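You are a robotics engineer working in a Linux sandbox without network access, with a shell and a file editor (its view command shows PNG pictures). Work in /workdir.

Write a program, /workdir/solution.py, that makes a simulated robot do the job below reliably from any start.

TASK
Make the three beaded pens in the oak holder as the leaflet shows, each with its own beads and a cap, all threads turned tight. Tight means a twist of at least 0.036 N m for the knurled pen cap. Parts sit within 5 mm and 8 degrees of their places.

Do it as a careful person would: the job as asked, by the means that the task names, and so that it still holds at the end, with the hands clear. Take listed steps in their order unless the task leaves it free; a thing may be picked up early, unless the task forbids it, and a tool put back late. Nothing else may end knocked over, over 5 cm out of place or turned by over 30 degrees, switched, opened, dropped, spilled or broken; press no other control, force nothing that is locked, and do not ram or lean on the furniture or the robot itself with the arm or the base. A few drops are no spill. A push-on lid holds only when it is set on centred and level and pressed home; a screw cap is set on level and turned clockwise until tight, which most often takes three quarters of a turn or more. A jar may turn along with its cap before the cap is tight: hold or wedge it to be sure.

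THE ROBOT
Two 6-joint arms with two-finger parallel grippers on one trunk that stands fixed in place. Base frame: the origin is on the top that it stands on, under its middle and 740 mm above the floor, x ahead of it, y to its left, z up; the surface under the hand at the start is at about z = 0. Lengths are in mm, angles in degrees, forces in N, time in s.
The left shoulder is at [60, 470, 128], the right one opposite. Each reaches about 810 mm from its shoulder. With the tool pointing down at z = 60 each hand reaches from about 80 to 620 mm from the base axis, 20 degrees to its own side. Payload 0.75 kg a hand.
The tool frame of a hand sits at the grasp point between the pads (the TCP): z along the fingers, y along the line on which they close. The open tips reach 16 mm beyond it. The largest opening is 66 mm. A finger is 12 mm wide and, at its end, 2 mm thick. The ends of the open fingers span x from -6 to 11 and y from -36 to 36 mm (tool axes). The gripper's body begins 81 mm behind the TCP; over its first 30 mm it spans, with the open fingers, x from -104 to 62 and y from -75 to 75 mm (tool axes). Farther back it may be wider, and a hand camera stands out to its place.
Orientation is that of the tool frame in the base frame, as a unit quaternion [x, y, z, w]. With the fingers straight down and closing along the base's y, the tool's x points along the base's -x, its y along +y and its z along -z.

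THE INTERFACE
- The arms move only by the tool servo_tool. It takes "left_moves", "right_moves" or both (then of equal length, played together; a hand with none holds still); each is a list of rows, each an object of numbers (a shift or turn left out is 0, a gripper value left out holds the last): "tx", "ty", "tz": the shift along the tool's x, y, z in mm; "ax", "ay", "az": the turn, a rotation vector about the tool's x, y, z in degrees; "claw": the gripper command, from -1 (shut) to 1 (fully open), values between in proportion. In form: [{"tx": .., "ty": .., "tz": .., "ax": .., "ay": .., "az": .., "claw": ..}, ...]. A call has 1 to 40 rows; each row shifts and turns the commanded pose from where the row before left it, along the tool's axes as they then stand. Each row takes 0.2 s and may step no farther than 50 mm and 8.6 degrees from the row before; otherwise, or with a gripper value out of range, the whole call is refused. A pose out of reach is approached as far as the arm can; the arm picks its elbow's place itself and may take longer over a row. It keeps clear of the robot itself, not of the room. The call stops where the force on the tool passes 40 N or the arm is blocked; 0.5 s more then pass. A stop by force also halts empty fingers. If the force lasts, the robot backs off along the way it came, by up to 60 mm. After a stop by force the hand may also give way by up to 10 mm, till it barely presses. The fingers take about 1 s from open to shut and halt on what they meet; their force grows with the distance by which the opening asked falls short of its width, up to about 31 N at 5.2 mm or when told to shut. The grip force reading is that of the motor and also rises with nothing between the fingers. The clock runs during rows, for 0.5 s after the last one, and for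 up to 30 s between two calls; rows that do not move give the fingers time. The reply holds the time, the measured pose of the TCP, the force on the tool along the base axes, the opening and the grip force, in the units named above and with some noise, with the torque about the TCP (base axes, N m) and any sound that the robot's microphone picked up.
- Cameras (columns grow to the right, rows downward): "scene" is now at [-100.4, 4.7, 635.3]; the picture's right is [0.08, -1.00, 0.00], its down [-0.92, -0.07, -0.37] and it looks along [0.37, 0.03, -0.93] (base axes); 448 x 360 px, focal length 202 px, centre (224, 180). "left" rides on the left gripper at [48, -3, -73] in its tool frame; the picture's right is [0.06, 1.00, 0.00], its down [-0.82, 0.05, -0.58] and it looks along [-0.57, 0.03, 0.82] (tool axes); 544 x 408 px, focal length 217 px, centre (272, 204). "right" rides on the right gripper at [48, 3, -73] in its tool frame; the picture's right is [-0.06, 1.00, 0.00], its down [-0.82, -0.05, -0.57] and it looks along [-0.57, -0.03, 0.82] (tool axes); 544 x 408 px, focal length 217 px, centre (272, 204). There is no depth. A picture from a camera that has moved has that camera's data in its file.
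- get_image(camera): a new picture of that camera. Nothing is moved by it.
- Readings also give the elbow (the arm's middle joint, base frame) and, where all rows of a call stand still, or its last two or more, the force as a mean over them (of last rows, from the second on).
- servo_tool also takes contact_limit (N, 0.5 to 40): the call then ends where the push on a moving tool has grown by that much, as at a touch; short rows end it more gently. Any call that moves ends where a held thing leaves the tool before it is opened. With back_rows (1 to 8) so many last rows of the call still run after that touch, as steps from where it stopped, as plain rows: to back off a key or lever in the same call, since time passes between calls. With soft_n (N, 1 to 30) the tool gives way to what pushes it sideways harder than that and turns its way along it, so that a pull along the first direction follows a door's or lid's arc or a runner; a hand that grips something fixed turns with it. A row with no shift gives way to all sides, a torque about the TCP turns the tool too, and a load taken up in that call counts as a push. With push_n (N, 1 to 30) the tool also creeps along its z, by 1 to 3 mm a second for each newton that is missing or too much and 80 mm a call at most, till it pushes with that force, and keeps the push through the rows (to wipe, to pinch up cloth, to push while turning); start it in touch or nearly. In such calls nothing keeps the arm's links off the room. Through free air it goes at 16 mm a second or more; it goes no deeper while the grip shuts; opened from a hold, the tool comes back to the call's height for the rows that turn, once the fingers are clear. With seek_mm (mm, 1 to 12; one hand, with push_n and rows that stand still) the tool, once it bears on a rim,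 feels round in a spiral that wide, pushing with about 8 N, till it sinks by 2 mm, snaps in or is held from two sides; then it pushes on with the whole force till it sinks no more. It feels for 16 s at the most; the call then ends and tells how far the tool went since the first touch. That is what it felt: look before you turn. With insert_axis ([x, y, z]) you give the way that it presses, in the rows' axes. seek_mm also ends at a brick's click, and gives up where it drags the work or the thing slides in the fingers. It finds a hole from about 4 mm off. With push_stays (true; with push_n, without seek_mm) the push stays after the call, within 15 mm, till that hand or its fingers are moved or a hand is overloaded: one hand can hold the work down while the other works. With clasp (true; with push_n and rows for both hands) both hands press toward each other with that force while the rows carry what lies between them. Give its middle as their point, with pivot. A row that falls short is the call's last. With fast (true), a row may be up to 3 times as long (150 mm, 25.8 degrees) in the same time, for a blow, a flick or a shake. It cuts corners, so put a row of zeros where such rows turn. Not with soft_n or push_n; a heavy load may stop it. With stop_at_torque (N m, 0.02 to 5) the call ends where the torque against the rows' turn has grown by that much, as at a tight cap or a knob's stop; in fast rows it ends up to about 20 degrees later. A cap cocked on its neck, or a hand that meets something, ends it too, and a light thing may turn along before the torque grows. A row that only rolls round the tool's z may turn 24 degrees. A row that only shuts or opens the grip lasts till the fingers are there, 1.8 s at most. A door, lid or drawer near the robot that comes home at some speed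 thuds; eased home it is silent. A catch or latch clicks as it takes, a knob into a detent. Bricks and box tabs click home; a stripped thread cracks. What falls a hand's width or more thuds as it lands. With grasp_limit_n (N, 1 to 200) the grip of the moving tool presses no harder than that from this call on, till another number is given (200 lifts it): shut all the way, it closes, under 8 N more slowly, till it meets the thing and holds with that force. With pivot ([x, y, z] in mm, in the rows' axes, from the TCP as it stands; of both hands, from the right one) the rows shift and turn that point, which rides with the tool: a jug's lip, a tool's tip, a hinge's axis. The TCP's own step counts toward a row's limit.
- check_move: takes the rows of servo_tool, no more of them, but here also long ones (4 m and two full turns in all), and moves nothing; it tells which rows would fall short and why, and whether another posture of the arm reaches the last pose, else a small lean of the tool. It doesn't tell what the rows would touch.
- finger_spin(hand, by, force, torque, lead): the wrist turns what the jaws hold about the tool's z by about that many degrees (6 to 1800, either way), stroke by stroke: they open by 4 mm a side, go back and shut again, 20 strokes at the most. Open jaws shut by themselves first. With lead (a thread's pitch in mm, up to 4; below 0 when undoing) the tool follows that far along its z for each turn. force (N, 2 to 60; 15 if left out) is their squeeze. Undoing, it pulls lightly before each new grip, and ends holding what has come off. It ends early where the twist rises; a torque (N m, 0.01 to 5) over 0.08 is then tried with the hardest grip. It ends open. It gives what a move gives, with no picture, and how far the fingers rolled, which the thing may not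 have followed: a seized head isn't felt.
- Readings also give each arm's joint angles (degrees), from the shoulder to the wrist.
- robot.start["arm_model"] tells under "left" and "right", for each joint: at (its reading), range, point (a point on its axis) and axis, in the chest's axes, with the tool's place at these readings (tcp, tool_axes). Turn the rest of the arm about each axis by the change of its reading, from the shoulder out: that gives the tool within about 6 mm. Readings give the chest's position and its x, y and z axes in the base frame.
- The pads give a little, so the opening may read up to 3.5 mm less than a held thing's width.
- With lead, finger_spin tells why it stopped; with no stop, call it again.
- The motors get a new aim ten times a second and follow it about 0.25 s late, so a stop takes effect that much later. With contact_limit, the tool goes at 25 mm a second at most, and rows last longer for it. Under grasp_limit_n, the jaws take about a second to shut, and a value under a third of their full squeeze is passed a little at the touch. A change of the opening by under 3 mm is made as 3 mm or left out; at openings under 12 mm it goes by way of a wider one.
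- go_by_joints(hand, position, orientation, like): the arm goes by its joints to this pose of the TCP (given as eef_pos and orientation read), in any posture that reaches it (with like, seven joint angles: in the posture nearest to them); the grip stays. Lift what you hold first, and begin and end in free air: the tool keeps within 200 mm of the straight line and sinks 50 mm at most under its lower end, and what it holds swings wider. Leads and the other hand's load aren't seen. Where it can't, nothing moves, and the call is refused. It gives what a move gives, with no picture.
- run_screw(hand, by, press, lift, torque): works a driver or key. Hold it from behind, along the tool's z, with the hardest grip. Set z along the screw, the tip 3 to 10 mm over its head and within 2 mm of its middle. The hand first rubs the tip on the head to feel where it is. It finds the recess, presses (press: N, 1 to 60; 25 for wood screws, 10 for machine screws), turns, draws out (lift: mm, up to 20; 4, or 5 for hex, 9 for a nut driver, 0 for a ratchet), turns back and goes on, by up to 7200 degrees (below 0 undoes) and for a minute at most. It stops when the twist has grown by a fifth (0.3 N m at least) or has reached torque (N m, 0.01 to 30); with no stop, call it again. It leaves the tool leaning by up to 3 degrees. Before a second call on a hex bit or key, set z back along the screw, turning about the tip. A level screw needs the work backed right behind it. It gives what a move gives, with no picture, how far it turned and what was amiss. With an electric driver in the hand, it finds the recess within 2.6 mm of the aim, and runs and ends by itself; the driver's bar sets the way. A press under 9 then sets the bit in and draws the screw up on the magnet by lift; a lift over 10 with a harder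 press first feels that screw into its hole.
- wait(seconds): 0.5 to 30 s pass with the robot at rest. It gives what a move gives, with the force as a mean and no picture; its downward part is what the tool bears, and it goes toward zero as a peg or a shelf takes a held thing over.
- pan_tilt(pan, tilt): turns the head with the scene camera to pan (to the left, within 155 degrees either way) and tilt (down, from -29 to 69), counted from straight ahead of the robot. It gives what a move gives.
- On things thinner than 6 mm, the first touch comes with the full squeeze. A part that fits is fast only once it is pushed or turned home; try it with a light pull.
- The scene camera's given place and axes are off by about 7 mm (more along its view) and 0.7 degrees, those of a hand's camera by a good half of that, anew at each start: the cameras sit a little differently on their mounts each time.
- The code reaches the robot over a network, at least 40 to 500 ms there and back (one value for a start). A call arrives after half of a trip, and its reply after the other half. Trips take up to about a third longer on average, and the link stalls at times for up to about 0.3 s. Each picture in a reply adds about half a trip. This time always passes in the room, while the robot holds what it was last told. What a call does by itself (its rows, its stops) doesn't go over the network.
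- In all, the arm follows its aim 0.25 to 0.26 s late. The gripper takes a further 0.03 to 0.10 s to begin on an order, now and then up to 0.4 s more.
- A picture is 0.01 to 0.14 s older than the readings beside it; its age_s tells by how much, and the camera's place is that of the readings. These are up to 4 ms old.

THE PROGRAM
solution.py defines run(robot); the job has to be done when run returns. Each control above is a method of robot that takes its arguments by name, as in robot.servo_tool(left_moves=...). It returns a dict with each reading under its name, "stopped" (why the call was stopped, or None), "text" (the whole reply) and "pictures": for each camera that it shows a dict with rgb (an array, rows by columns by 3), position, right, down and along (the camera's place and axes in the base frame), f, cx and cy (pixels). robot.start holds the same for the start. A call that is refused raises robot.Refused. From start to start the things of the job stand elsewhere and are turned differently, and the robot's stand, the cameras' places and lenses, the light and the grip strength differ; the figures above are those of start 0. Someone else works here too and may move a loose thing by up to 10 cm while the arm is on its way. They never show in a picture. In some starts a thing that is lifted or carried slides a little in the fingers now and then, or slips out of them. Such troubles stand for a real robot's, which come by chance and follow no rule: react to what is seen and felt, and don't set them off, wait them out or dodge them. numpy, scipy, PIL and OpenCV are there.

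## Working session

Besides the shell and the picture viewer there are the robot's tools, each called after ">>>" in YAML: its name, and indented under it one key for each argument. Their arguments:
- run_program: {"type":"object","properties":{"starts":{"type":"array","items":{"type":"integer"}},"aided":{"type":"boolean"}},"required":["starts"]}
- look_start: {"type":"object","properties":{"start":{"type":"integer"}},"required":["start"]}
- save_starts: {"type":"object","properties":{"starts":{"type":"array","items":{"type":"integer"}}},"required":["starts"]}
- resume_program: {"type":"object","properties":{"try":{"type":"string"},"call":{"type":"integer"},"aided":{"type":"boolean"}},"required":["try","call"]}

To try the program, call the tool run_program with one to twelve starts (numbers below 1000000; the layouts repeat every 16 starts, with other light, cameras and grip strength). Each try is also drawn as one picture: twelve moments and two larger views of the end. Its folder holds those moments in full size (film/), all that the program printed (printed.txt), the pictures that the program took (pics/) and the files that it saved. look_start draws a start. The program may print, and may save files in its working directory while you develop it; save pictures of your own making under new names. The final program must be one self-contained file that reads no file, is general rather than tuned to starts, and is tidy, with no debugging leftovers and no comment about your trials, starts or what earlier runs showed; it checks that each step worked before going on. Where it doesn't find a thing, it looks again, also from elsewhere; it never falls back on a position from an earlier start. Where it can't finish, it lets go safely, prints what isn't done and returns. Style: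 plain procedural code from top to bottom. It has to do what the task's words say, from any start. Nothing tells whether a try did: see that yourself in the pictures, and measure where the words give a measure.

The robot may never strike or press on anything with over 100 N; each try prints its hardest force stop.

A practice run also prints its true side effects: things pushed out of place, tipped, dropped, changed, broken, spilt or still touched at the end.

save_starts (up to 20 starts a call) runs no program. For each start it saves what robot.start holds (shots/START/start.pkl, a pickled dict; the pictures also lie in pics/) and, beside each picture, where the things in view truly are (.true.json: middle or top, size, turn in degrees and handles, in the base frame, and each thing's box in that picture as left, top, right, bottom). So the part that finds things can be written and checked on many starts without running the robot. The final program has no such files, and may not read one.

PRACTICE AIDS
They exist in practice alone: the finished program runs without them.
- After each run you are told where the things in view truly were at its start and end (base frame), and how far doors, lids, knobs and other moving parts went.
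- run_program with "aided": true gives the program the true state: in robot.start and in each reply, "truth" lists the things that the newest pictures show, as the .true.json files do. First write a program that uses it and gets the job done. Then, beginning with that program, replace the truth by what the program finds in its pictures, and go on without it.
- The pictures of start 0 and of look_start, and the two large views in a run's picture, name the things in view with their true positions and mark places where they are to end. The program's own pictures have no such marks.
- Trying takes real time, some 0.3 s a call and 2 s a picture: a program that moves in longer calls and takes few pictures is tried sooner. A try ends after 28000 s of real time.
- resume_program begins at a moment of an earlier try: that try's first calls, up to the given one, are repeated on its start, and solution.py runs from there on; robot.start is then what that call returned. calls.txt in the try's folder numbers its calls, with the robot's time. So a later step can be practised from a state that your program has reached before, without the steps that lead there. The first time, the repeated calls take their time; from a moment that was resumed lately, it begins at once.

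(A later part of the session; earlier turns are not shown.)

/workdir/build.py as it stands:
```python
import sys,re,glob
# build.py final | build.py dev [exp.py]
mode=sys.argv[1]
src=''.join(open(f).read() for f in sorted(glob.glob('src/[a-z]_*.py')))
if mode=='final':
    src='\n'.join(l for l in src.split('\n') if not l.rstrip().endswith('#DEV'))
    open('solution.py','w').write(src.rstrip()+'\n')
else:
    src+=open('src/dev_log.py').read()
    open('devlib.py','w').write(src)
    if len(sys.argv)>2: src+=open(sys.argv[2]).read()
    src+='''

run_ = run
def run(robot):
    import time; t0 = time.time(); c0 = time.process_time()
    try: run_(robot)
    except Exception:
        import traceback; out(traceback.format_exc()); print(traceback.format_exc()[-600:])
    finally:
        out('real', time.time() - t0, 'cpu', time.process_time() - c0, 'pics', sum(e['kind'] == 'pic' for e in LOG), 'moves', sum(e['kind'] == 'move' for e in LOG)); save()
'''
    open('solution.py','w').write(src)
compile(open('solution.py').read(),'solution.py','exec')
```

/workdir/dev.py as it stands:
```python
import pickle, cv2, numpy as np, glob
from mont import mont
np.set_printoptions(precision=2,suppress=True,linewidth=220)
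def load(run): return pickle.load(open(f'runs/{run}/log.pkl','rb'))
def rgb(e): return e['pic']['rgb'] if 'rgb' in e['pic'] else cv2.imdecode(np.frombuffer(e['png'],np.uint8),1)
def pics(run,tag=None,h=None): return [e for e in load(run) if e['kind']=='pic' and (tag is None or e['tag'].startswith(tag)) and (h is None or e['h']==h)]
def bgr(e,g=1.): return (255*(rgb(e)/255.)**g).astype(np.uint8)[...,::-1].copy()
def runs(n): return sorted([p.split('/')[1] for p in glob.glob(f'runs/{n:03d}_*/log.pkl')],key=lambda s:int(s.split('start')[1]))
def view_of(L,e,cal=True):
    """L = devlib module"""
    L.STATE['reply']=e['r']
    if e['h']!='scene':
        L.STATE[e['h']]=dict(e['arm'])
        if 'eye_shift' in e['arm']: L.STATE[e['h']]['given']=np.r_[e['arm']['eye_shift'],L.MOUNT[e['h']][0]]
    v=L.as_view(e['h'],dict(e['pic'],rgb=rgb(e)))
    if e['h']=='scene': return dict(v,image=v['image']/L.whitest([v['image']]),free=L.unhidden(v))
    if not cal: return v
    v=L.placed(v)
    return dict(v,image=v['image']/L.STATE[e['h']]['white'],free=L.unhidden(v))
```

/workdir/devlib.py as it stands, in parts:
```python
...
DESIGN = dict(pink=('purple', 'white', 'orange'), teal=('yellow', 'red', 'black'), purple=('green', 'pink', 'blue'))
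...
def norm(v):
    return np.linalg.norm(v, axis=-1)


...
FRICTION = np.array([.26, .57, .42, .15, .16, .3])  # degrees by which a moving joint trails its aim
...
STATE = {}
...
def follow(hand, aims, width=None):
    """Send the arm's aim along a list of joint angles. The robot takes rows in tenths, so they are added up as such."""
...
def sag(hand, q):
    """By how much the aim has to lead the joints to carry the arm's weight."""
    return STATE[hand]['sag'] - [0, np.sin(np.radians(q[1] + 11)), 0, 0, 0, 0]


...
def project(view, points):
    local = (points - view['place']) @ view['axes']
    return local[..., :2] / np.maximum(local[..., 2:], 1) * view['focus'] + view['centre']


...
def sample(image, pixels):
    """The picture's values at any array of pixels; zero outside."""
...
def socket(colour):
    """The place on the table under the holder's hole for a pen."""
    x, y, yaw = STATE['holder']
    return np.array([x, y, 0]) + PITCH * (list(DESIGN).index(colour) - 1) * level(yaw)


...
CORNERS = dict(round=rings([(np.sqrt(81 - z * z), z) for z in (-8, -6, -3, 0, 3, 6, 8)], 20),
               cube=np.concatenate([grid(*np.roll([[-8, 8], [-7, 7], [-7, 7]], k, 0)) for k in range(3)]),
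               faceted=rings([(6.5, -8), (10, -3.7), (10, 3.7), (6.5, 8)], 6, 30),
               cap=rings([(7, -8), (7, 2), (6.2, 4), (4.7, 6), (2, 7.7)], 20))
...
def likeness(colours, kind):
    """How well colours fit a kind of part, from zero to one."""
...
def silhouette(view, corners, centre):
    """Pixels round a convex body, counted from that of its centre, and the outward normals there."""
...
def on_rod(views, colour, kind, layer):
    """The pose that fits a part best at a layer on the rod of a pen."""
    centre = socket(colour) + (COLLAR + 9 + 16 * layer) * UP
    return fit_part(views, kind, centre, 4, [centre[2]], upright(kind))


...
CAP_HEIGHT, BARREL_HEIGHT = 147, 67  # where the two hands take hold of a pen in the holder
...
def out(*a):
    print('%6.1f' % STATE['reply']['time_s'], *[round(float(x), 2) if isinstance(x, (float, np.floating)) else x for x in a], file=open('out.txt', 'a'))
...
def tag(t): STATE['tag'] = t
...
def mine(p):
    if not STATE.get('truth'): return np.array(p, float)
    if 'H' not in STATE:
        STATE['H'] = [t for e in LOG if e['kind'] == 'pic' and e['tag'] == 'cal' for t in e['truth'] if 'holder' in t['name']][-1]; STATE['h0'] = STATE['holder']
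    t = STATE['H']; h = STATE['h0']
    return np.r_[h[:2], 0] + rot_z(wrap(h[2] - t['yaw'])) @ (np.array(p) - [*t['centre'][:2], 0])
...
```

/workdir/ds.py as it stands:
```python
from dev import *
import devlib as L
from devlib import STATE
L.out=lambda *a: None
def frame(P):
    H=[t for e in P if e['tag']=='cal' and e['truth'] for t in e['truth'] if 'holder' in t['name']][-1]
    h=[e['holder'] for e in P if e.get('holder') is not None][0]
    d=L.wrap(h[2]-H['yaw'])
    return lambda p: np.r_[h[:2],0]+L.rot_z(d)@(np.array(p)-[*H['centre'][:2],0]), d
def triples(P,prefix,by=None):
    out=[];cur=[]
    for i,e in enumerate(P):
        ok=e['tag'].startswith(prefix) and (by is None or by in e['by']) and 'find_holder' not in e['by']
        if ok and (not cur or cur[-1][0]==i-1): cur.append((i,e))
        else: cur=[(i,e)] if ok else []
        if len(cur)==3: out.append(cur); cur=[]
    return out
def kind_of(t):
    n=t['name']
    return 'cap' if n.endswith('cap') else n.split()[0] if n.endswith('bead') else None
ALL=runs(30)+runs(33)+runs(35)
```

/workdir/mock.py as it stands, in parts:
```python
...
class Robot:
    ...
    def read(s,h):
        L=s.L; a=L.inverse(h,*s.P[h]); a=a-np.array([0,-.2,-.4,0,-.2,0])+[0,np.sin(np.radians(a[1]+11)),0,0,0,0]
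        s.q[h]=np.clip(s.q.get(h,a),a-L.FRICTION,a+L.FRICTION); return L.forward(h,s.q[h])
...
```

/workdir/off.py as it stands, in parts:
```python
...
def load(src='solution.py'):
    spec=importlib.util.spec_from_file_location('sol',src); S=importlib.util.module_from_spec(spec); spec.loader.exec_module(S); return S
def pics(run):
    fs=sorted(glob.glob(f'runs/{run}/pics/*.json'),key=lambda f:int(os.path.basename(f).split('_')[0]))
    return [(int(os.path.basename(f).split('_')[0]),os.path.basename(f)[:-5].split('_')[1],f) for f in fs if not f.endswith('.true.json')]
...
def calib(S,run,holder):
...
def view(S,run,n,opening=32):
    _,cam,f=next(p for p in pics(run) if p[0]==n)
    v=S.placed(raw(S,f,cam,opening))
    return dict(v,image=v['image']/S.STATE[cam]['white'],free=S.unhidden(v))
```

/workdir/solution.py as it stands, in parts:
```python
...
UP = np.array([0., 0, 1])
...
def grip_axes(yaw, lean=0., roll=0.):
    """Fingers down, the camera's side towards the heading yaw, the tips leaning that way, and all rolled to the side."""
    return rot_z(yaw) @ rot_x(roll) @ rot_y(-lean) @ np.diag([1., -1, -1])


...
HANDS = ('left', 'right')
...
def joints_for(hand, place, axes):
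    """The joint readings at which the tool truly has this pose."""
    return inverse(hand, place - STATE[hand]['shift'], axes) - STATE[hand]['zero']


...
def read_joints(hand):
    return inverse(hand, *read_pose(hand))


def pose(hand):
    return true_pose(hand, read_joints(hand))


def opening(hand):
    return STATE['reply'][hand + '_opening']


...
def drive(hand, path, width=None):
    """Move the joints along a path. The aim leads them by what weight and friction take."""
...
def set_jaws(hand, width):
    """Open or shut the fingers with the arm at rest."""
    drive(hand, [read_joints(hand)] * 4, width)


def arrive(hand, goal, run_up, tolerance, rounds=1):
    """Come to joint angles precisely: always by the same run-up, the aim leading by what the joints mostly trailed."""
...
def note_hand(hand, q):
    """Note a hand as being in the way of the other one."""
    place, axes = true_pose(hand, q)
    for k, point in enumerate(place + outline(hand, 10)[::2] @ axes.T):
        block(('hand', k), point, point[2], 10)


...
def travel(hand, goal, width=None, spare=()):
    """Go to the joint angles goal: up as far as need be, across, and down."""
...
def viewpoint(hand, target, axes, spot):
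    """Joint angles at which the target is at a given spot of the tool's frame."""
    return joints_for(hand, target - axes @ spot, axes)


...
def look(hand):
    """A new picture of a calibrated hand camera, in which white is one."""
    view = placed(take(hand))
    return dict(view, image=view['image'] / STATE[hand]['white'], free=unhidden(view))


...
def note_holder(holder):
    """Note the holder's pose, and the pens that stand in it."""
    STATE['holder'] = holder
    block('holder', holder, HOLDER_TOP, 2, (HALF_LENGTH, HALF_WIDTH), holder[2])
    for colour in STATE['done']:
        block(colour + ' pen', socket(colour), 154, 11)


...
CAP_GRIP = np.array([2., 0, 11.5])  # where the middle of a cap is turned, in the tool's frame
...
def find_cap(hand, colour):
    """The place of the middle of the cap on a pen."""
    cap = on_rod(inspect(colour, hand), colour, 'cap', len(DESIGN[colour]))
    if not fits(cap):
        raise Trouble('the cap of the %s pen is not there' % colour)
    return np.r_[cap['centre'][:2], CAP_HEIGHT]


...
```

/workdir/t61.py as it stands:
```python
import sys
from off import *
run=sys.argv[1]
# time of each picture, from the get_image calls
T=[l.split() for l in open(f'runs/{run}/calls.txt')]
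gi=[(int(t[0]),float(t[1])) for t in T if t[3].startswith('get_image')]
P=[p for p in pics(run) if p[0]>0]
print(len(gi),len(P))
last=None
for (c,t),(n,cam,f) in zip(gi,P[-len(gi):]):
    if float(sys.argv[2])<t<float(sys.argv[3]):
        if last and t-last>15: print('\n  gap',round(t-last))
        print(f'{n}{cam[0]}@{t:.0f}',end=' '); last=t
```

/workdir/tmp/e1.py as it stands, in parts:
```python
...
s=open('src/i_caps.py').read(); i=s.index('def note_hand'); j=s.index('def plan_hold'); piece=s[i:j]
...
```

```bash
cd /workdir; cat > t62.py <<'E'
import sys
from ds import *
data=[]
part=int(sys.argv[1])
for run in (runs(33)+runs(35)+runs(36)+runs(37))[part::2]:
    P=pics(run); mine,_=frame(P)
    for tr in triples(P,'','inspect'):
        e=tr[-1][1]
        if not (e['tag'] in ('is on orange','is on black','is on blue','is on cap','find cap')): continue
        if not e['truth']: continue
        vs=[view_of(L,x) for _,x in tr]
        STATE['holder']=e['holder']; STATE['done']={}
        # which pen
        def off(c):
            p=L.project(vs[1],L.socket(c)+143*L.UP); return L.norm(p-[280,95])
        colour=min(L.DESIGN,key=off); s=L.socket(colour)
        T=[t for _,x in tr for t in x['truth']]
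        cap=[mine(t['centre']) for t in T if t['name'].endswith('cap') and L.norm(mine(t['centre'])[:2]-s[:2])<10 and 140<t['centre'][2]<156]
        top=[t for t in T if t['name'].endswith('bead') and L.norm(mine(t['centre'])[:2]-s[:2])<10 and 125<t['centre'][2]<135]
        for v in vs:
            c=L.project(v,s+140*L.UP).round().astype(int); x0,y0=max(c[0]-70,0),max(c[1]-70,0)
            v['image']=v['image'][y0:y0+140,x0:x0+140].copy(); v['free']=v['free'][y0:y0+140,x0:x0+140].copy(); v['centre']=v['centre']-[x0,y0]
        data.append(dict(run=run,t=e['r']['time_s'],tag=e['tag'],colour=colour,holder=e['holder'],views=vs,cap=cap[-1] if cap else None,top=bool(top)))
pickle.dump(data,open(f'tmp/capset{part}.pkl','wb')); print(len(data),sum(d['cap'] is not None for d in data))
E
(python t62.py 0 & python t62.py 1; wait) 2>&1 | tail
```

```text
240 157
240 159
```

```bash
cd /workdir; cat > t63.py <<'E'
import sys
from ds import *
data=sum([pickle.load(open(f'tmp/capset{k}.pkl','rb')) for k in (0,1)],[])
R=[]
for d in data:
    STATE['holder']=d['holder']; vs=d['views']; c=d['colour']; top=L.DESIGN[c][2]
    p=L.on_rod(vs,c,'cap',3)
    b=L.on_rod(vs,c,top,2)
    # how much of the top bead's colour shows inside the outline that a cap has
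    def inside(kind,centre):
        return np.array([L.sample(L.likeness(v['image'],kind),L.project(v,centre)+np.concatenate([f*L.silhouette(v,L.CORNERS['cap'],centre)[0] for f in (.3,.5,.7)])).mean() for v in vs])
    R.append(dict(run=d['run'],t=d['t'],tag=d['tag'],c=c,has=d['cap'] is not None,top=d['top'],clear=p['clear'],colour=p['colour'],bclear=b['clear'],bcol=b['colour'],bead=inside(top,p['centre']),cap=inside('cap',p['centre']),err=None if d['cap'] is None else p['centre']-d['cap']))
pickle.dump(R,open('tmp/capres.pkl','wb'))
for c in L.DESIGN:
  for has in (True,False):
    S=[r for r in R if r['c']==c and r['has']==has]
    print(c,has,len(S))
    for k in ('clear','colour','bclear','bcol'): print('   ',k,np.percentile([r[k] for r in S],[0,2,10,50,90,98,100]))
    for k in ('bead','cap'): print('   ',k,np.percentile([r[k].mean() for r in S],[0,2,10,50,90,98,100]))
print('odd')
for r in R:
    if r['has']!=(r['clear']>.6 and r['colour']>.5) or r['has'] and r['clear']<.7: print(r)
E
python t63.py
```

```text
pink True 106
    clear [0.63 0.66 0.76 0.87 0.95 1.02 1.06]
    colour [0.58 0.69 0.89 1.   1.   1.   1.  ]
    bclear [0.58 0.61 0.64 0.71 0.8  0.87 0.9 ]
    bcol [0.07 0.14 0.27 0.69 0.97 1.   1.  ]
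    bead [0. 0. 0. 0. 0. 0. 0.]
    cap [0.95 0.96 0.97 0.99 1.   1.   1.  ]
pink False 65
    clear [0.25 0.25 0.29 0.41 0.52 0.56 0.63]
    colour [0.   0.   0.   0.   0.91 1.   1.  ]
    bclear [0.38 0.39 0.61 0.88 0.99 1.04 1.06]
    bcol [0. 0. 0. 1. 1. 1. 1.]
    bead [0.   0.   0.   0.33 0.59 0.67 0.77]
    cap [0.11 0.15 0.24 0.4  0.83 0.87 0.88]
teal True 105
    clear [0.79 0.81 0.85 0.95 1.03 1.06 1.1 ]
    colour [0.58 0.76 0.91 1.   1.   1.   1.  ]
    bclear [0.66 0.72 0.75 0.82 0.87 0.89 0.91]
    bcol [0.26 0.28 0.5  0.89 1.   1.   1.  ]
    bead [0.   0.   0.   0.02 0.03 0.05 0.08]
    cap [0.93 0.96 0.97 0.98 1.   1.   1.  ]
teal False 51
    clear [0.2  0.22 0.26 0.36 0.52 0.58 0.63]
    colour [0.   0.   0.   0.39 0.56 0.73 0.83]
    bclear [0.51 0.52 1.1  1.15 1.19 1.21 1.21]
    bcol [0.   0.   0.96 1.   1.   1.   1.  ]
    bead [0.   0.   0.1  0.26 0.56 0.67 0.67]
    cap [0.5  0.51 0.61 0.73 0.85 0.86 0.88]
purple True 105
    clear [0.71 0.78 0.82 0.89 0.98 1.02 1.07]
    colour [0.68 0.92 1.   1.   1.   1.   1.  ]
    bclear [0.67 0.7  0.74 0.79 0.85 0.89 0.92]
    bcol [0.1  0.2  0.46 0.73 0.92 0.97 1.  ]
    bead [0.   0.   0.   0.   0.   0.   0.01]
    cap [0.95 0.97 0.97 0.99 1.   1.   1.  ]
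purple False 48
    clear [0.18 0.19 0.3  0.59 0.75 0.79 0.8 ]
    colour [0. 0. 0. 0. 0. 1. 1.]
    bclear [0.49 0.5  0.96 1.02 1.08 1.11 1.12]
    bcol [0. 0. 1. 1. 1. 1. 1.]
    bead [0.   0.   0.38 0.78 0.91 0.92 0.93]
    cap [0.05 0.05 0.06 0.18 0.59 0.84 0.91]
odd
{'run': '035_start20', 't': 1367.5, 'tag': 'is on cap', 'c': 'pink', 'has': True, 'top': True, 'clear': np.float64(0.6503065465533774), 'colour': np.float32(1.0), 'bclear': np.float64(0.6101532485531157), 'bcol': np.float32(0.54654944), 'bead': array([0., 0., 0.], dtype=float32), 'cap': array([0.99, 0.97, 1.  ], dtype=float32), 'err': array([ 1.33, -1.15, -2.  ])}
{'run': '035_start20', 't': 1459.5, 'tag': 'is on cap', 'c': 'pink', 'has': True, 'top': True, 'clear': np.float64(0.6299134476906668), 'colour': np.float32(1.0), 'bclear': np.float64(0.6188065499018679), 'bcol': np.float32(0.40497467), 'bead': array([0., 0., 0.], dtype=float32), 'cap': array([1.  , 0.97, 0.99], dtype=float32), 'err': array([ 1.05, -0.8 , -2.  ])}
{'run': '035_start20', 't': 1624.8, 'tag': 'is on cap', 'c': 'pink', 'has': True, 'top': True, 'clear': np.float64(0.6549309981531346), 'colour': np.float32(1.0), 'bclear': np.float64(0.609433578517505), 'bcol': np.float32(0.5701535), 'bead': array([0., 0., 0.], dtype=float32), 'cap': array([1.  , 0.97, 0.99], dtype=float32), 'err': array([ 1.59, -1.24, -2.  ])}
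{'run': '035_start20', 't': 1846.1, 'tag': 'is on cap', 'c': 'pink', 'has': True, 'top': True, 'clear': np.float64(0.6576180827440083), 'colour': np.float32(1.0), 'bclear': np.float64(0.6083002871877293), 'bcol': np.float32(0.3490659), 'bead': array([0., 0., 0.], dtype=float32), 'cap': array([1.  , 0.97, 0.99], dtype=float32), 'err': array([ 1.63, -0.85, -2.  ])}
{'run': '037_start40', 't': 1029.1, 'tag': 'is on cap', 'c': 'pink', 'has': True, 'top': True, 'clear': np.float64(0.6865083904821679), 'colour': np.float32(1.0), 'bclear': np.float64(0.7193034740711595), 'bcol': np.float32(0.8081511), 'bead': array([0., 0., 0.], dtype=float32), 'cap': array([0.94, 1.  , 0.97], dtype=float32), 'err': array([ 0.97, -2.96, -2.  ])}
{'run': '033_start8', 't': 1870.1, 'tag': 'is on black', 'c': 'teal', 'has': False, 'top': True, 'clear': np.float64(0.6337416285325689), 'colour': np.float32(0.5616293), 'bclear': np.float64(1.11463320640683), 'bcol': np.float32(0.9741991), 'bead': array([0.56, 0.72, 0.51], dtype=float32), 'cap': array([0.79, 0.72, 0.77], dtype=float32), 'err': None}
```

```bash
cd /workdir; cat > t64.py <<'E'
from off import *
import pickle
R=pickle.load(open('tmp/capres.pkl','rb'))
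np.set_printoptions(precision=2,suppress=True)
for has in (True,False):
    S=[r for r in R if r['has']==has and r['top']]
    print(has,len(S))
    for name,f in (('inner',lambda r:r['cap'].mean()),('innermin',lambda r:r['cap'].min()),('clear+colour',lambda r:r['clear']+r['colour']),('clear+3inner',lambda r:r['clear']+3*r['cap'].mean())):
        print('  ',name,np.percentile([f(r) for r in S],[0,1,2,10,50,90,98,99,100]))
for r in sorted([r for r in R if not r['has']],key=lambda r:-r['cap'].mean())[:22]: print(r['run'],r['t'],r['tag'],r['c'],r['top'],'%.2f %.2f'%(r['clear'],r['colour']),r['cap'],r['bead'],'%.2f %.2f'%(r['bclear'],r['bcol']))
S=load()
for run,h,c,sets in (('038_start58',[258,94,-139],'pink',[[861,863,865],[921,923,925],[975,977,979],[979,981,983]]),('038_start53',[333,-11,-41],'pink',[[844,846,848],[856,858,860]])):
    calib(S,run,h)
    for ns in sets:
        vs=[view(S,run,n) for n in ns]
        p=S.on_rod(vs,c,'cap',3)
        inner=np.array([S.sample(S.likeness(v['image'],'cap'),S.project(v,p['centre'])+np.concatenate([f*S.silhouette(v,S.CORNERS['cap'],p['centre'])[0] for f in (.3,.5,.7)])).mean() for v in vs])
        print(run,ns,p['centre']-S.socket(c),round(p['clear'],2),round(p['colour'],2),inner)
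E
python t64.py; python t61.py 038_start58 1340 3300 | cut -c1-900
```

```text
True 316
   inner [0.93 0.95 0.96 0.97 0.99 1.   1.   1.   1.  ]
   innermin [0.87 0.91 0.92 0.94 0.97 0.99 1.   1.   1.  ]
   clear+colour [1.4  1.59 1.63 1.74 1.89 1.99 2.05 2.06 2.1 ]
   clear+3inner [3.56 3.61 3.64 3.74 3.86 3.96 4.01 4.03 4.06]
False 136
   inner [0.05 0.06 0.06 0.08 0.42 0.79 0.86 0.86 0.88]
   innermin [0.   0.   0.   0.02 0.09 0.62 0.75 0.77 0.78]
   clear+colour [0.25 0.26 0.28 0.33 0.53 0.84 1.   1.08 1.2 ]
   clear+3inner [0.89 0.91 0.91 0.97 1.63 2.74 2.94 2.96 3.  ]
036_start16 757.0 is on blue purple False 0.19 1.00 [1.   0.78 0.94] [0. 0. 0.] 0.49 0.00
033_start9 943.3 is on orange pink False 0.45 1.00 [1.   0.95 0.68] [0. 0. 0.] 0.68 0.00
036_start18 1052.5 is on black teal True 0.37 0.44 [0.78 0.87 0.99] [0.52 0.2  0.05] 1.11 1.00
033_start9 836.7 is on orange pink False 0.45 1.00 [0.99 0.94 0.69] [0. 0. 0.] 0.69 0.00
033_start9 1047.8 is on orange pink False 0.42 0.80 [1.   0.92 0.68] [0. 0. 0.] 0.68 0.00
033_start12 824.7 is on black teal True 0.38 0.47 [0.75 0.87 0.97] [0.61 0.18 0.11] 1.18 1.00
037_start34 798.5 is on black teal True 0.35 0.45 [0.77 0.85 0.96] [0.54 0.24 0.1 ] 1.16 1.00
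033_start9 729.8 is on orange pink False 0.44 1.00 [1.   0.94 0.65] [0. 0. 0.] 0.68 0.00
035_start20 1149.0 is on black teal True 0.38 0.56 [0.71 0.9  0.96] [0.68 0.3  0.17] 1.17 1.00
037_start47 963.3 is on black teal True 0.38 0.53 [0.76 0.8  0.99] [0.58 0.31 0.05] 1.10 0.98
035_start25 831.3 is on orange pink False 0.53 0.99 [0.99 0.93 0.63] [0. 0. 0.] 0.63 0.00
033_start9 625.5 is on orange pink False 0.41 0.94 [1.   0.88 0.67] [0. 0. 0.] 0.67 0.00
036_start28 872.1 is on black teal True 0.36 0.45 [0.73 0.84 0.97] [0.59 0.16 0.04] 1.12 1.00
037_start40 860.9 is on black teal True 0.29 0.83 [0.9  0.99 0.65] [0.23 0.05 0.09] 1.18 1.00
036_start24 1164.0 is on blue purple False 0.18 1.00 [0.54 1.   0.97] [0. 0. 0.] 0.50 0.00
035_start25 964.2 is on orange pink False 0.51 0.87 [0.99 0.93 0.59] [0. 0. 0.] 0.62 0.00
036_start16 741.5 is on black teal True 0.34 0.39 [0.97 0.92 0.61] [0.1  0.18 0.65] 1.17 1.00
036_start35 837.2 is on black teal True 0.42 0.42 [0.74 0.78 0.94] [0.59 0.32 0.14] 1.15 1.00
033_start9 1155.1 is on orange pink False 0.42 0.65 [1.   0.82 0.65] [0. 0. 0.] 0.70 0.00
035_start29 948.1 is on black teal True 0.35 0.43 [0.7  0.84 0.92] [0.65 0.35 0.13] 1.20 1.00
037_start37 968.4 is on black teal True 0.39 0.37 [0.57 0.9  0.97] [0.76 0.26 0.11] 1.19 1.00
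035_start18 872.5 is on orange pink False 0.47 0.99 [0.72 0.72 1.  ] [0. 0. 0.] 0.63 0.00
038_start58 [861, 863, 865] [ -2.   2. 146.] 0.6 0.78 [1.   0.99 0.99]
038_start58 [921, 923, 925] [ -0.7   0.5 146. ] 0.97 1.0 [1. 1. 1.]
038_start58 [975, 977, 979] [  4.2   5.2 146. ] 0.55 0.43 [0.85 0.79 0.99]
038_start58 [979, 981, 983] [  5.6   4.9 146. ] 0.42 0.0 [0.98 0.88 0.81]
calib [329.5  -9.9 -40.7] 0.45 120
038_start53 [844, 846, 848] [  2.1  -0.6 146. ] 0.73 0.44 [0.96 0.99 0.97]
038_start53 [856, 858, 860] [  1.9  -1.6 146. ] 0.93 1.0 [0.97 1.   1.  ]
464 464
861r@1354 863r@1355 865r@1356 870l@1371 872l@1373 874l@1374 876l@1382 878l@1385 880l@1392 882l@1394 884l@1396 888r@1402 890r@1404 893r@1406 895r@1414 897r@1417 899r@1424 901r@1426 903r@1428 907l@1435 910l@1450 912l@1451 914l@1452 916l@1457 921l@1467 923l@1469 925l@1471 
  gap 20
936r@1491 940l@1501 942l@1504 944l@1506 
  gap 36
964r@1542 968l@1551 970l@1553 972l@1555 975l@1560 977l@1562 979l@1566 981l@1568 983l@1570 
  gap 38
1003r@1608 1007l@1617 1009l@1620 1011l@1622 1013l@1628 1015l@1631 1017l@1633 1019l@1635 
  gap 35
1039r@1671 1043l@1680 1045l@1682 1047l@1684 
  gap 37
1067r@1721 1075l@1734 1077l@1735 1079l@1736 1082l@1739 1084l@1740 1086l@1742 1089l@1746 1091l@1748 1093l@1756 1095l@1757 1097l@1760 1099l@1767 1101l@1769 1103l@1771 1107r@1778 1109r@1780 1111r@1782 1113r@1789 1115r@1792 1117r@1799 1119r@1801 1121r@1803 1125l@1810 1127l@1812 
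  gap 17
1131l@1828 1133l@1830 1135l@1831 1137l@1835 1139l@1836 1141l@1837 1143l@1841 1145l@1842 1147l@1843 1149l@1848 1151l@1849 1153l@1850 1155l@1854 1157l@1855 1159l@1856 1161l@1860 1163l@1861 1165l@1862 1167l@1866 1169l@1867 1171l@1868 1173l@1872 1175l@1873 1177l@1874 
  gap 18
1181l@1892 1183l@1896 1185l@1898 1188l@1906 1190l@1907 1192l@1908 1194l@1914 1200l@1924 1202l@1926 1204l@1928 
  gap 18
1213r@1946 1217l@1955 1219l@1957 1221l@1959 1223l@1965 1225l@1969 1227l@1971 1229l@1973 1231l@1978 1233l@1983 1235l@1985 1237l@1987 1239l@1992 1241l@1996 1243l@1999 1245l@2001 1247l@2006 1249l@2011 1251l@2013 1253l@2016 
  gap 37
1274r@2053 1278l@2061 1280l@2063 1282l@2065 1284l@2071 
  gap 15
1292l@2087 1294l@2088 1296l@2089 1299l@2093 1301l@2096 1303l@2103 1305l@2105 1307l@2108 1309l@2115 1311l@2117 1313l@2119 1317r@2126 1320r@2128 1322r@2130 1324r@2137 1326r@2140 1328r@2147 1330r@2149 1332r@2151 1336l@2159 1339l@2170 
  gap 21
1347l@2192 1349l@2193 1351l@2194 
  gap 313
1473l@2507 1475l@2509 1477l@2511 1479l@2519 1481l@2521 1483l@2528 1485l@2530 1487l@2532 1491r@2539 1493r@2540 1495r@2548 1497r@2550 1499r@2553 1501r@2560 1503r@2562 1505r@2564 1509l@2571 
  gap 18
1512l@2589 1514l@2590 1516l@2591 1518l@2596 1520l@2597 1522l@2598 1524l@2603 1526l@2604 1528l@2605 1530l@2609 1532l@2610 1534l@2611 1536l@2616 1538l@2617 1541l@2618 1543l@2623 1545l@2624 1547l@2625 1549l@2629 1551l@2630 1553l@2631 1555l@2636 1557l@2637 1559l@2638 
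  gap 18
1563l@2656 1565l@2660 1567l@2663 1570l@2672 1572l@2673 1574l@2675 1576l@2680 1581l@2689 1583l@2692 1585l@2694 
  gap 25
1598r@2719 1602l@2728 1604l@2731 1606l@2733 1608l@2737 1610l@2742 1612l@2744 1614l@2746 
  gap 23
1627r@2770 1631l@2780 1633l@2782 1635l@2784 
  gap 44
1659l@2828 1661l@2830 1663l@2831 1666l@2835 1668l@2837 1670l@2839 1672l@2847 1674l@2850 1676l@2857 1678l@2858 1680l@2860 1684r@2867 1686r@2869 1688r@2871 1690r@2878 1692r@2881 1694r@2888 1696r@2890 1698r@2893 1702l@2900 1706l@2912 
  gap 21
1714l@2933 1716l@2934 1718l@2936 
```

```bash
cd /workdir; awk '$2>1884 && $2<1920' runs/037_start37/calls.txt; python - <<'E'
from dev import *
G=load('037_start37')
E=[e for e in G if e['r']['time_s']<=1895.8]
st={}
for h in ('left','right'):
    a=[e for e in E if e['kind']=='pic' and e['h']==h][-1]['arm']
    a['aim']=[e for e in E if e['kind']=='move' and e['h']==h][-1]['aim']
    st[h]=a
st['holder']=[e for e in E if e['kind']=='pic'][-1]['holder']
print({k:(v.keys() if isinstance(v,dict) else v) for k,v in st.items()})
open('tmp/st37.txt','w').write(repr({k:({a:(b.tolist() if isinstance(b,np.ndarray) else None) for a,b in v.items()} if isinstance(v,dict) else v.tolist()) for k,v in st.items()}))
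E
cat tmp/st37.txt | cut -c1-600; cat src/j_run.py | sed -n 18,44p
```

```text
1014 1885.0 s servo_tool
1015 1886.9 s servo_tool
1016 1888.3 s servo_tool
1017 1892.8 s servo_tool
1018 1892.9 s get_image
1019 1894.2 s servo_tool
1020 1894.3 s get_image
1021 1895.7 s servo_tool
1022 1895.8 s get_image
1023 1904.9 s servo_tool
1024 1905.7 s servo_tool
1025 1907.5 s servo_tool
1026 1909.3 s servo_tool
1027 1910.8 s servo_tool
1028 1915.4 s servo_tool
1029 1916.8 s servo_tool
{'left': dict_keys(['zero', 'shift', 'sag', 'load', 'origin', 'aim', 'eye', 'eye_axes', 'spread', 'white', 'given', 'up']), 'right': dict_keys(['zero', 'shift', 'sag', 'load', 'origin', 'aim', 'eye', 'eye_axes', 'spread', 'white', 'given', 'up']), 'holder': array([331.16, -11.99, 319.38])}
{'left': {'zero': [0.02634877987629807, 0.24709249833679123, -0.16595564204920862, -1.2240615252743738, 1.489058558955726, -0.6693373270876815], 'shift': [0.028698229751006558, -2.660810600788056, -1.0239147868639569], 'sag': [-6.954003080516732e-05, -0.7095877757712342, -0.3505582729453654, -0.08884934753683686, -0.20732403852131112, 0.11272354418412951], 'load': [], 'origin': None, 'aim': [41.3406646363384, 42.28437910379582, 75.74814964642346, 80.01862916997233, 59.55643428836544, -111.5682974861733], 'eye': [45.98008073533014, -3.601684493526537, -72.34773786843668], 'eye_axes': [[0.059552
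    raise Trouble('six tries have failed')


def run(robot):
    """Do the leaflet's steps in their order. Where one cannot be done, let go and say what is left."""
    steps = [('%s pen into the holder' % colour, insert_pen, pen_is_in, colour) for colour in DESIGN]
    steps += [('%s bead onto the %s pen' % (beads[layer], colour), put_on, is_on, colour, beads[layer])
              for layer in range(3) for colour, beads in DESIGN.items()]
    steps += [('cap tight on the %s pen' % colour, close_pen, is_closed, colour) for colour in DESIGN]
    try:
        begin(robot)
        tag('cal')  #DEV
        calibrate()
        mine([0, 0, 0])  #DEV
        survey()
        while steps:
            persist(*steps[0][1:])
            steps.pop(0)
    except Trouble as trouble:
        print('Stopped: %s. Not done: %s.' % (trouble, '; '.join(step[0] for step in steps)))
        out('STOPPED', trouble, steps[0][0])  #DEV
        free_hands()
    else:
        print('All three pens are beaded, and their caps are tight.')
    for hand in HANDS:
        carefully(park, hand)
```

```bash
cd /workdir; cat > mkexp.py <<'E'
import sys
head='''
ST = %s
def setup(robot):
    STATE.update(robot=robot, reply=robot.start, blocks={}, parts={}, failed=[], strokes={'purple': []}, busy='left', chance=np.random.default_rng(0),
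                 done={c: list(DESIGN[c]) for c in DESIGN})
    for hand in HANDS:
        STATE[hand] = {k: (None if v is None else np.array(v)) for k, v in ST[hand].items()}
        STATE[hand]['load'] = np.zeros((0, 3))
    note_holder(np.array(ST['holder']))
    STATE['H'] = dict(centre=[*ST['holder'][:2], 0], yaw=ST['holder'][2]); STATE['h0'] = STATE['holder']
def tell(what, hand='left'):
    tag(what); look(hand)
    T = [t for t in STATE['truth'] if ('cap' in t['name'] or 'purple pen' in t['name'] or 'blue' in t['name']) and norm(np.array(t['centre'][:2]) - [378, -51]) < 25]
    out(what, 'tcp', pose('right')[0], 'F', np.array(STATE['reply']['right_ft_force']), opening('right'), [(t['name'][:4], *t['centre'], t['yaw'], t['tilt']) for t in T])
''' % open('tmp/st37.txt').read()
open('exp2.py','w').write(head+open(sys.argv[1]).read())
E
cat > e1.py <<'E'
def run(robot):
    setup(robot)
    hand, other, colour = 'right', 'left', 'purple'
    stroke = [grip_axes(-70 - 10 * k) for k in range(11)]
    note_hand(other, read_joints(other))
    cap = find_cap(hand, colour)
    way = [viewpoint(hand, cap, axes, CAP_GRIP) for axes in stroke]
    above = viewpoint(hand, cap + 14 * UP, stroke[0], CAP_GRIP)
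    travel(hand, viewpoint(hand, cap + 25 * UP, stroke[0], CAP_GRIP), 32)
    arrive(hand, way[0], above - way[0], 1.2)
    tell('before')
    set_jaws(hand, 0)
    tell('shut')
    place, axes = pose(hand)
    for up in (1, 2, 3, 4, 5, 6, 8, 10, 13):
        drive(hand, [joints_for(hand, place + up * UP, axes)] * 3)
        tell('up %d' % up)
E
python mkexp.py e1.py; python build.py dev exp2.py
```

```text
(no output)
```

>>> resume_program:
  try: "037_start37"
  call: 1022
  aided: true

```text
start 37: the program ran to its end; ended at 1901 s after 6 calls; force stops 0; side effects: bp pen purple is still touched; picture: runs/039_start37/film.png
truly, at the start (base frame, mm): oak pen holder middle [333.0, -11.0, 23.0], turned -41.0 degrees; pink pen blank middle [423.0, 175.0, 82.0], turned -91.0 degrees; purple round bead middle [397.0, -200.0, 16.0], turned -137.0 degrees; white cube bead middle [303.0, -215.0, 16.0], turned -114.0 degrees; orange faceted bead middle [240.0, -365.0, 16.0], turned 80.0 degrees; teal pen blank middle [425.0, 295.0, 82.0], turned -91.0 degrees; yellow cube bead middle [483.0, -247.0, 8.0], turned 152.0 degrees; red faceted bead middle [201.0, -434.0, 8.0], turned 83.0 degrees; black round bead middle [380.0, -295.0, 16.0], turned -123.0 degrees; purple pen blank middle [424.0, 235.0, 82.0], turned -91.0 degrees; green faceted bead middle [122.0, -348.0, 8.0], turned -100.0 degrees; pink round bead middle [261.0, -132.0, 8.0], turned -12.0 degrees; blue cube bead middle [469.0, -306.0, 16.0], turned 167.0 degrees; knurled pen cap middle [269.0, 157.0, 16.0], turned -144.0 degrees; knurled pen cap middle [207.0, 269.0, 8.0], turned -32.0 degrees; knurled pen cap middle [244.0, 265.0, 16.0], turned -156.0 degrees
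truly, at the end (base frame, mm): oak pen holder middle [333.0, -12.0, 23.0], turned -41.0 degrees; pink pen blank middle [288.0, 27.0, 74.0], turned 75.0 degrees; purple round bead middle [289.0, 28.0, 98.0], turned 112.0 degrees; teal pen blank middle [333.0, -12.0, 74.0], turned -95.0 degrees; yellow cube bead middle [333.0, -12.0, 98.0], turned 87.0 degrees; red faceted bead middle [333.0, -13.0, 114.0], turned -35.0 degrees; black round bead middle [332.0, -13.0, 130.0], turned -93.0 degrees; purple pen blank middle [379.0, -51.0, 75.0], turned 129.0 degrees; green faceted bead middle [378.0, -51.0, 99.0], turned 129.0 degrees; pink round bead middle [378.0, -52.0, 115.0], turned -8.0 degrees; blue cube bead middle [378.0, -51.0, 131.0], turned -50.0 degrees; knurled pen cap middle [288.0, 28.0, 146.0], turned 27.0 degrees; knurled pen cap middle [379.0, -52.0, 149.0], turned -66.0 degrees; knurled pen cap middle [332.0, -13.0, 146.0], turned 37.0 degrees; beaded pen leaflet middle [620.0, -37.0, 133.0], turned -89.0 degrees; bead board middle [344.0, -280.0, 7.0], turned -90.0 degrees
                 ~~~~~~~^^^^^^^^^^^^^^^^^^^
  File "solution.py", line 860, in changes
    dx, dy = (cv2.Sobel(soft, cv2.CV_32F, *way) / 8 for way in ((1, 0), (0, 1)))
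    ^^^^^^
  File "solution.py", line 860, in <genexpr>
    dx, dy = (cv2.Sobel(soft, cv2.CV_32F, *way) / 8 for way in ((1, 0), (0, 1)))
              ~~~~~~~~~^^^^^^^^^^^^^^^^^^^^^^^^
cv2.error: OpenCV(4.12.0) /io/opencv/modules/imgproc/src/filter.simd.hpp:3096: error: (-213:The function/feature is not implemented) Unsupported combination of buffer format (=22), and destination format (=21) in function 'getLinearColumnFilter'
```

```bash
cd /workdir; python - <<'E'
s=open('mkexp.py').read()
s=s.replace("        STATE[hand]['load'] = np.zeros((0, 3))\n","        STATE[hand]['load'] = np.zeros((0, 3)); STATE[hand]['white'] = STATE[hand]['white'].astype(np.float32)\n")
open('mkexp.py','w').write(s)
E
python mkexp.py e1.py; python build.py dev exp2.py; grep -n "astype(np.float32)$" solution.py | tail -2; ls runs | tail -3
```

```text
895:            normal = level(angle)[:2].astype(np.float32)
1841:        STATE[hand]['load'] = np.zeros((0, 3)); STATE[hand]['white'] = STATE[hand]['white'].astype(np.float32)
038_start58
038_start59
039_start37
```

>>> resume_program:
  try: "037_start37"
  call: 1022
  aided: true

```text
start 37: the program ran to its end; ended at 1927 s after 30 calls; force stops 0; side effects: bp cap1 is still touched; bp pen purple is still touched; picture: runs/040_start37/film.png
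truly, at the start (base frame, mm): oak pen holder middle [333.0, -11.0, 23.0], turned -41.0 degrees; pink pen blank middle [423.0, 175.0, 82.0], turned -91.0 degrees; purple round bead middle [397.0, -200.0, 16.0], turned -137.0 degrees; white cube bead middle [303.0, -215.0, 16.0], turned -114.0 degrees; orange faceted bead middle [240.0, -365.0, 16.0], turned 80.0 degrees; teal pen blank middle [425.0, 295.0, 82.0], turned -91.0 degrees; yellow cube bead middle [483.0, -247.0, 8.0], turned 152.0 degrees; red faceted bead middle [201.0, -434.0, 8.0], turned 83.0 degrees; black round bead middle [380.0, -295.0, 16.0], turned -123.0 degrees; purple pen blank middle [424.0, 235.0, 82.0], turned -91.0 degrees; green faceted bead middle [122.0, -348.0, 8.0], turned -100.0 degrees; pink round bead middle [261.0, -132.0, 8.0], turned -12.0 degrees; blue cube bead middle [469.0, -306.0, 16.0], turned 167.0 degrees; knurled pen cap middle [269.0, 157.0, 16.0], turned -144.0 degrees; knurled pen cap middle [207.0, 269.0, 8.0], turned -32.0 degrees; knurled pen cap middle [244.0, 265.0, 16.0], turned -156.0 degrees
truly, at the end (base frame, mm): oak pen holder middle [333.0, -12.0, 23.0], turned -41.0 degrees; pink pen blank middle [288.0, 27.0, 74.0], turned 75.0 degrees; teal pen blank middle [333.0, -12.0, 74.0], turned -95.0 degrees; purple pen blank middle [378.0, -51.0, 76.0], turned 129.0 degrees; green faceted bead middle [378.0, -51.0, 100.0], turned 129.0 degrees; pink round bead middle [378.0, -52.0, 116.0], turned -8.0 degrees; blue cube bead middle [378.0, -52.0, 132.0], turned -50.0 degrees; knurled pen cap middle [288.0, 27.0, 146.0], turned 27.0 degrees; knurled pen cap middle [378.0, -51.0, 164.0], turned -66.0 degrees; knurled pen cap middle [332.0, -13.0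, 146.0], turned 37.0 degrees; beaded pen leaflet middle [620.0, -37.0, 133.0], turned -89.0 degrees; bead board middle [344.0, -280.0, 7.0], turned -90.0 degrees; brown round bead middle [414.0, -308.0, 16.0], turned -90.0 degrees; pen blank board middle [364.0, 236.0, 23.0], turned -91.0 degrees
```

```bash
cd /workdir; cat runs/040_start37/out.txt | cut -c1-260
```

```text
1900.4 cap [  0.9   0.2 146. ] 0.96 1.0 ('err', array([-1.39,  1.15, -3.  ]), 0)
1912.6 arrive 2 [ 0.52 -0.22  0.23]
1912.6 before tcp [377.45 -49.18 158.73] F [-0.7  0.7  4.3] 32.2 [('purp', 379.0, -51.0, 75.0, 129.0, 0), ('blue', 378.0, -51.0, 131.0, -50.0, 0), ('knur', 379.0, -52.0, 149.0, -66.0, 0)]
1914.2 shut tcp [377.05 -49.69 157.94] F [-0.8 -2.3  0.5] 13.2 [('purp', 378.0, -51.0, 75.0, 129.0, 0), ('blue', 378.0, -52.0, 131.0, -50.0, 0), ('knur', 378.0, -52.0, 150.0, -66.0, 0)]
1915.7 up 1 tcp [377.16 -49.36 161.93] F [-7.5 -8.8 -4. ] 13.2 [('purp', 378.0, -51.0, 76.0, 129.0, 0), ('blue', 378.0, -52.0, 132.0, -50.0, 0), ('knur', 378.0, -51.0, 154.0, -66.0, 1)]
1917.1 up 2 tcp [376.94 -48.96 161.9 ] F [-5.3 -5.6 -0.9] 13.2 [('purp', 378.0, -51.0, 76.0, 129.0, 0), ('blue', 378.0, -52.0, 132.0, -50.0, 0), ('knur', 378.0, -51.0, 154.0, -66.0, 1)]
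1918.5 up 3 tcp [376.66 -49.87 161.91] F [-6.1 -8.  -3.4] 13.2 [('purp', 378.0, -51.0, 76.0, 129.0, 0), ('blue', 378.0, -52.0, 132.0, -50.0, 0), ('knur', 377.0, -52.0, 154.0, -66.0, 0)]
1919.9 up 4 tcp [377.63 -48.21 165.89] F [-10.8 -12.6  -5.4] 13.2 [('purp', 378.0, -51.0, 76.0, 129.0, 0), ('blue', 378.0, -52.0, 132.0, -50.0, 0), ('knur', 379.0, -50.0, 158.0, -66.0, 1)]
1921.3 up 5 tcp [377.63 -48.42 164.6 ] F [ 8.9 10.1  3.4] 13.2 [('purp', 378.0, -51.0, 76.0, 129.0, 0), ('blue', 378.0, -52.0, 132.0, -50.0, 0), ('knur', 379.0, -50.0, 156.0, -66.0, 1)]
1922.7 up 6 tcp [377.33 -48.93 164.5 ] F [6.7 7.9 3.7] 13.2 [('purp', 378.0, -51.0, 76.0, 129.0, 0), ('blue', 378.0, -52.0, 132.0, -50.0, 0), ('knur', 378.0, -51.0, 156.0, -66.0, 0)]
1924.3 up 8 tcp [377.84 -48.38 169.02] F [5.4 5.8 2.2] 13.2 [('purp', 378.0, -51.0, 76.0, 129.0, 0), ('blue', 378.0, -52.0, 132.0, -50.0, 0), ('knur', 379.0, -50.0, 161.0, -66.0, 1)]
1925.8 up 10 tcp [376.85 -49.09 168.9 ] F [3.8 4.1 3. ] 13.2 [('purp', 378.0, -51.0, 76.0, 129.0, 0), ('blue', 378.0, -52.0, 132.0, -50.0, 0), ('knur', 378.0, -51.0, 161.0, -66.0, 1)]
1927.2 up 13 tcp [376.95 -49.26 172.5 ] F [-10.1 -13.   -4.1] 13.2 [('purp', 378.0, -51.0, 76.0, 129.0, 0), ('blue', 378.0, -52.0, 132.0, -50.0, 0), ('knur', 378.0, -51.0, 164.0, -66.0, 1)]
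1927.2 real 47.21 cpu 0.63 pics 14 moves 16
```

```bash
cd /workdir; cat > e2.py <<'E'
def run(robot):
    setup(robot)
    hand, other, colour = 'right', 'left', 'purple'
    stroke = [grip_axes(-70 - 10 * k) for k in range(11)]
    cap = socket(colour) + (CAP_HEIGHT + 25) * UP
    way = [viewpoint(hand, cap, axes, CAP_GRIP) for axes in stroke]
    above = viewpoint(hand, cap + 14 * UP, stroke[0], CAP_GRIP)
    travel(hand, viewpoint(hand, cap + 25 * UP, stroke[0], CAP_GRIP), 32)
    for k in range(36):
        keep, press = [(0, 0), (1, 2), (1, 3.5)][k % 3]
        arrive(hand, way[0], above - way[0], 1.2)
        z = [pose(hand)[0][2]]
        if keep: follow(hand, [STATE[hand]['aim']] * 4, 0)
        else: set_jaws(hand, 0)
        place, axes = pose(hand); z.append(place[2])
        spot = (cap - place) @ axes * [1, 0, 1]
        path = [viewpoint(hand, cap - press * UP, later, spot) for later in stroke[1 - keep:]]
        aims, w, last = [], np.zeros(6), read_joints(hand)
        for q in path:
            w, last = np.clip(w + (q - last) / .2, -1, 1), q
            aims.append(q + sag(hand, q) + FRICTION * w)
        side = []
        for a, b in ((0, 2), (2, 5), (5, 8), (8, 12)):
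            follow(hand, aims[a:b]); p, r = pose(hand); z.append(p[2]); side.append(norm((p + r @ spot - cap)[:2]))
        out('keep', keep, 'press', press, 'shut %.1f' % (z[1] - z[0]), 'stroke', np.array(z[2:]) - z[1], 'side', np.array(side))
        set_jaws(hand, 32)
        drive(hand, way[-2::-1])
E
python mkexp.py e2.py; python build.py dev exp2.py
```

```text
(no output)
```

>>> resume_program:
  try: "037_start37"
  call: 1022
  aided: true

```text
start 37: the program ran to its end; ended at 2545 s after 316 calls; force stops 0; side effects: bp pen purple is still touched; picture: runs/041_start37/film.png
truly, at the start (base frame, mm): oak pen holder middle [333.0, -11.0, 23.0], turned -41.0 degrees; pink pen blank middle [423.0, 175.0, 82.0], turned -91.0 degrees; purple round bead middle [397.0, -200.0, 16.0], turned -137.0 degrees; white cube bead middle [303.0, -215.0, 16.0], turned -114.0 degrees; orange faceted bead middle [240.0, -365.0, 16.0], turned 80.0 degrees; teal pen blank middle [425.0, 295.0, 82.0], turned -91.0 degrees; yellow cube bead middle [483.0, -247.0, 8.0], turned 152.0 degrees; red faceted bead middle [201.0, -434.0, 8.0], turned 83.0 degrees; black round bead middle [380.0, -295.0, 16.0], turned -123.0 degrees; purple pen blank middle [424.0, 235.0, 82.0], turned -91.0 degrees; green faceted bead middle [122.0, -348.0, 8.0], turned -100.0 degrees; pink round bead middle [261.0, -132.0, 8.0], turned -12.0 degrees; blue cube bead middle [469.0, -306.0, 16.0], turned 167.0 degrees; knurled pen cap middle [269.0, 157.0, 16.0], turned -144.0 degrees; knurled pen cap middle [207.0, 269.0, 8.0], turned -32.0 degrees; knurled pen cap middle [244.0, 265.0, 16.0], turned -156.0 degrees
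truly, at the end (base frame, mm): oak pen holder middle [333.0, -12.0, 23.0], turned -41.0 degrees; pink pen blank middle [288.0, 28.0, 74.0], turned 75.0 degrees; teal pen blank middle [333.0, -12.0, 74.0], turned -95.0 degrees; yellow cube bead middle [334.0, -12.0, 98.0], turned 87.0 degrees; red faceted bead middle [334.0, -12.0, 114.0], turned -35.0 degrees; black round bead middle [334.0, -12.0, 130.0], turned -93.0 degrees; purple pen blank middle [379.0, -51.0, 77.0], turned 131.0 degrees; green faceted bead middle [379.0, -51.0, 101.0], turned 130.0 degrees; pink round bead middle [379.0, -52.0, 117.0], turned -6.0 degrees; blue cube bead middle [379.0, -51.0, 133.0], turned -49.0 degrees; knurled pen cap middle [288.0, 28.0, 146.0], turned 27.0 degrees; knurled pen cap middle [379.0, -51.0, 151.0], turned -65.0 degrees; knurled pen cap middle [334.0, -12.0, 146.0], turned 37.0 degrees; beaded pen leaflet middle [620.0, -37.0, 133.0], turned -89.0 degrees; bead board middle [344.0, -280.0, 7.0], turned -90.0 degrees; brown round bead middle [414.0, -308.0, 16.0], turned -90.0 degrees
```

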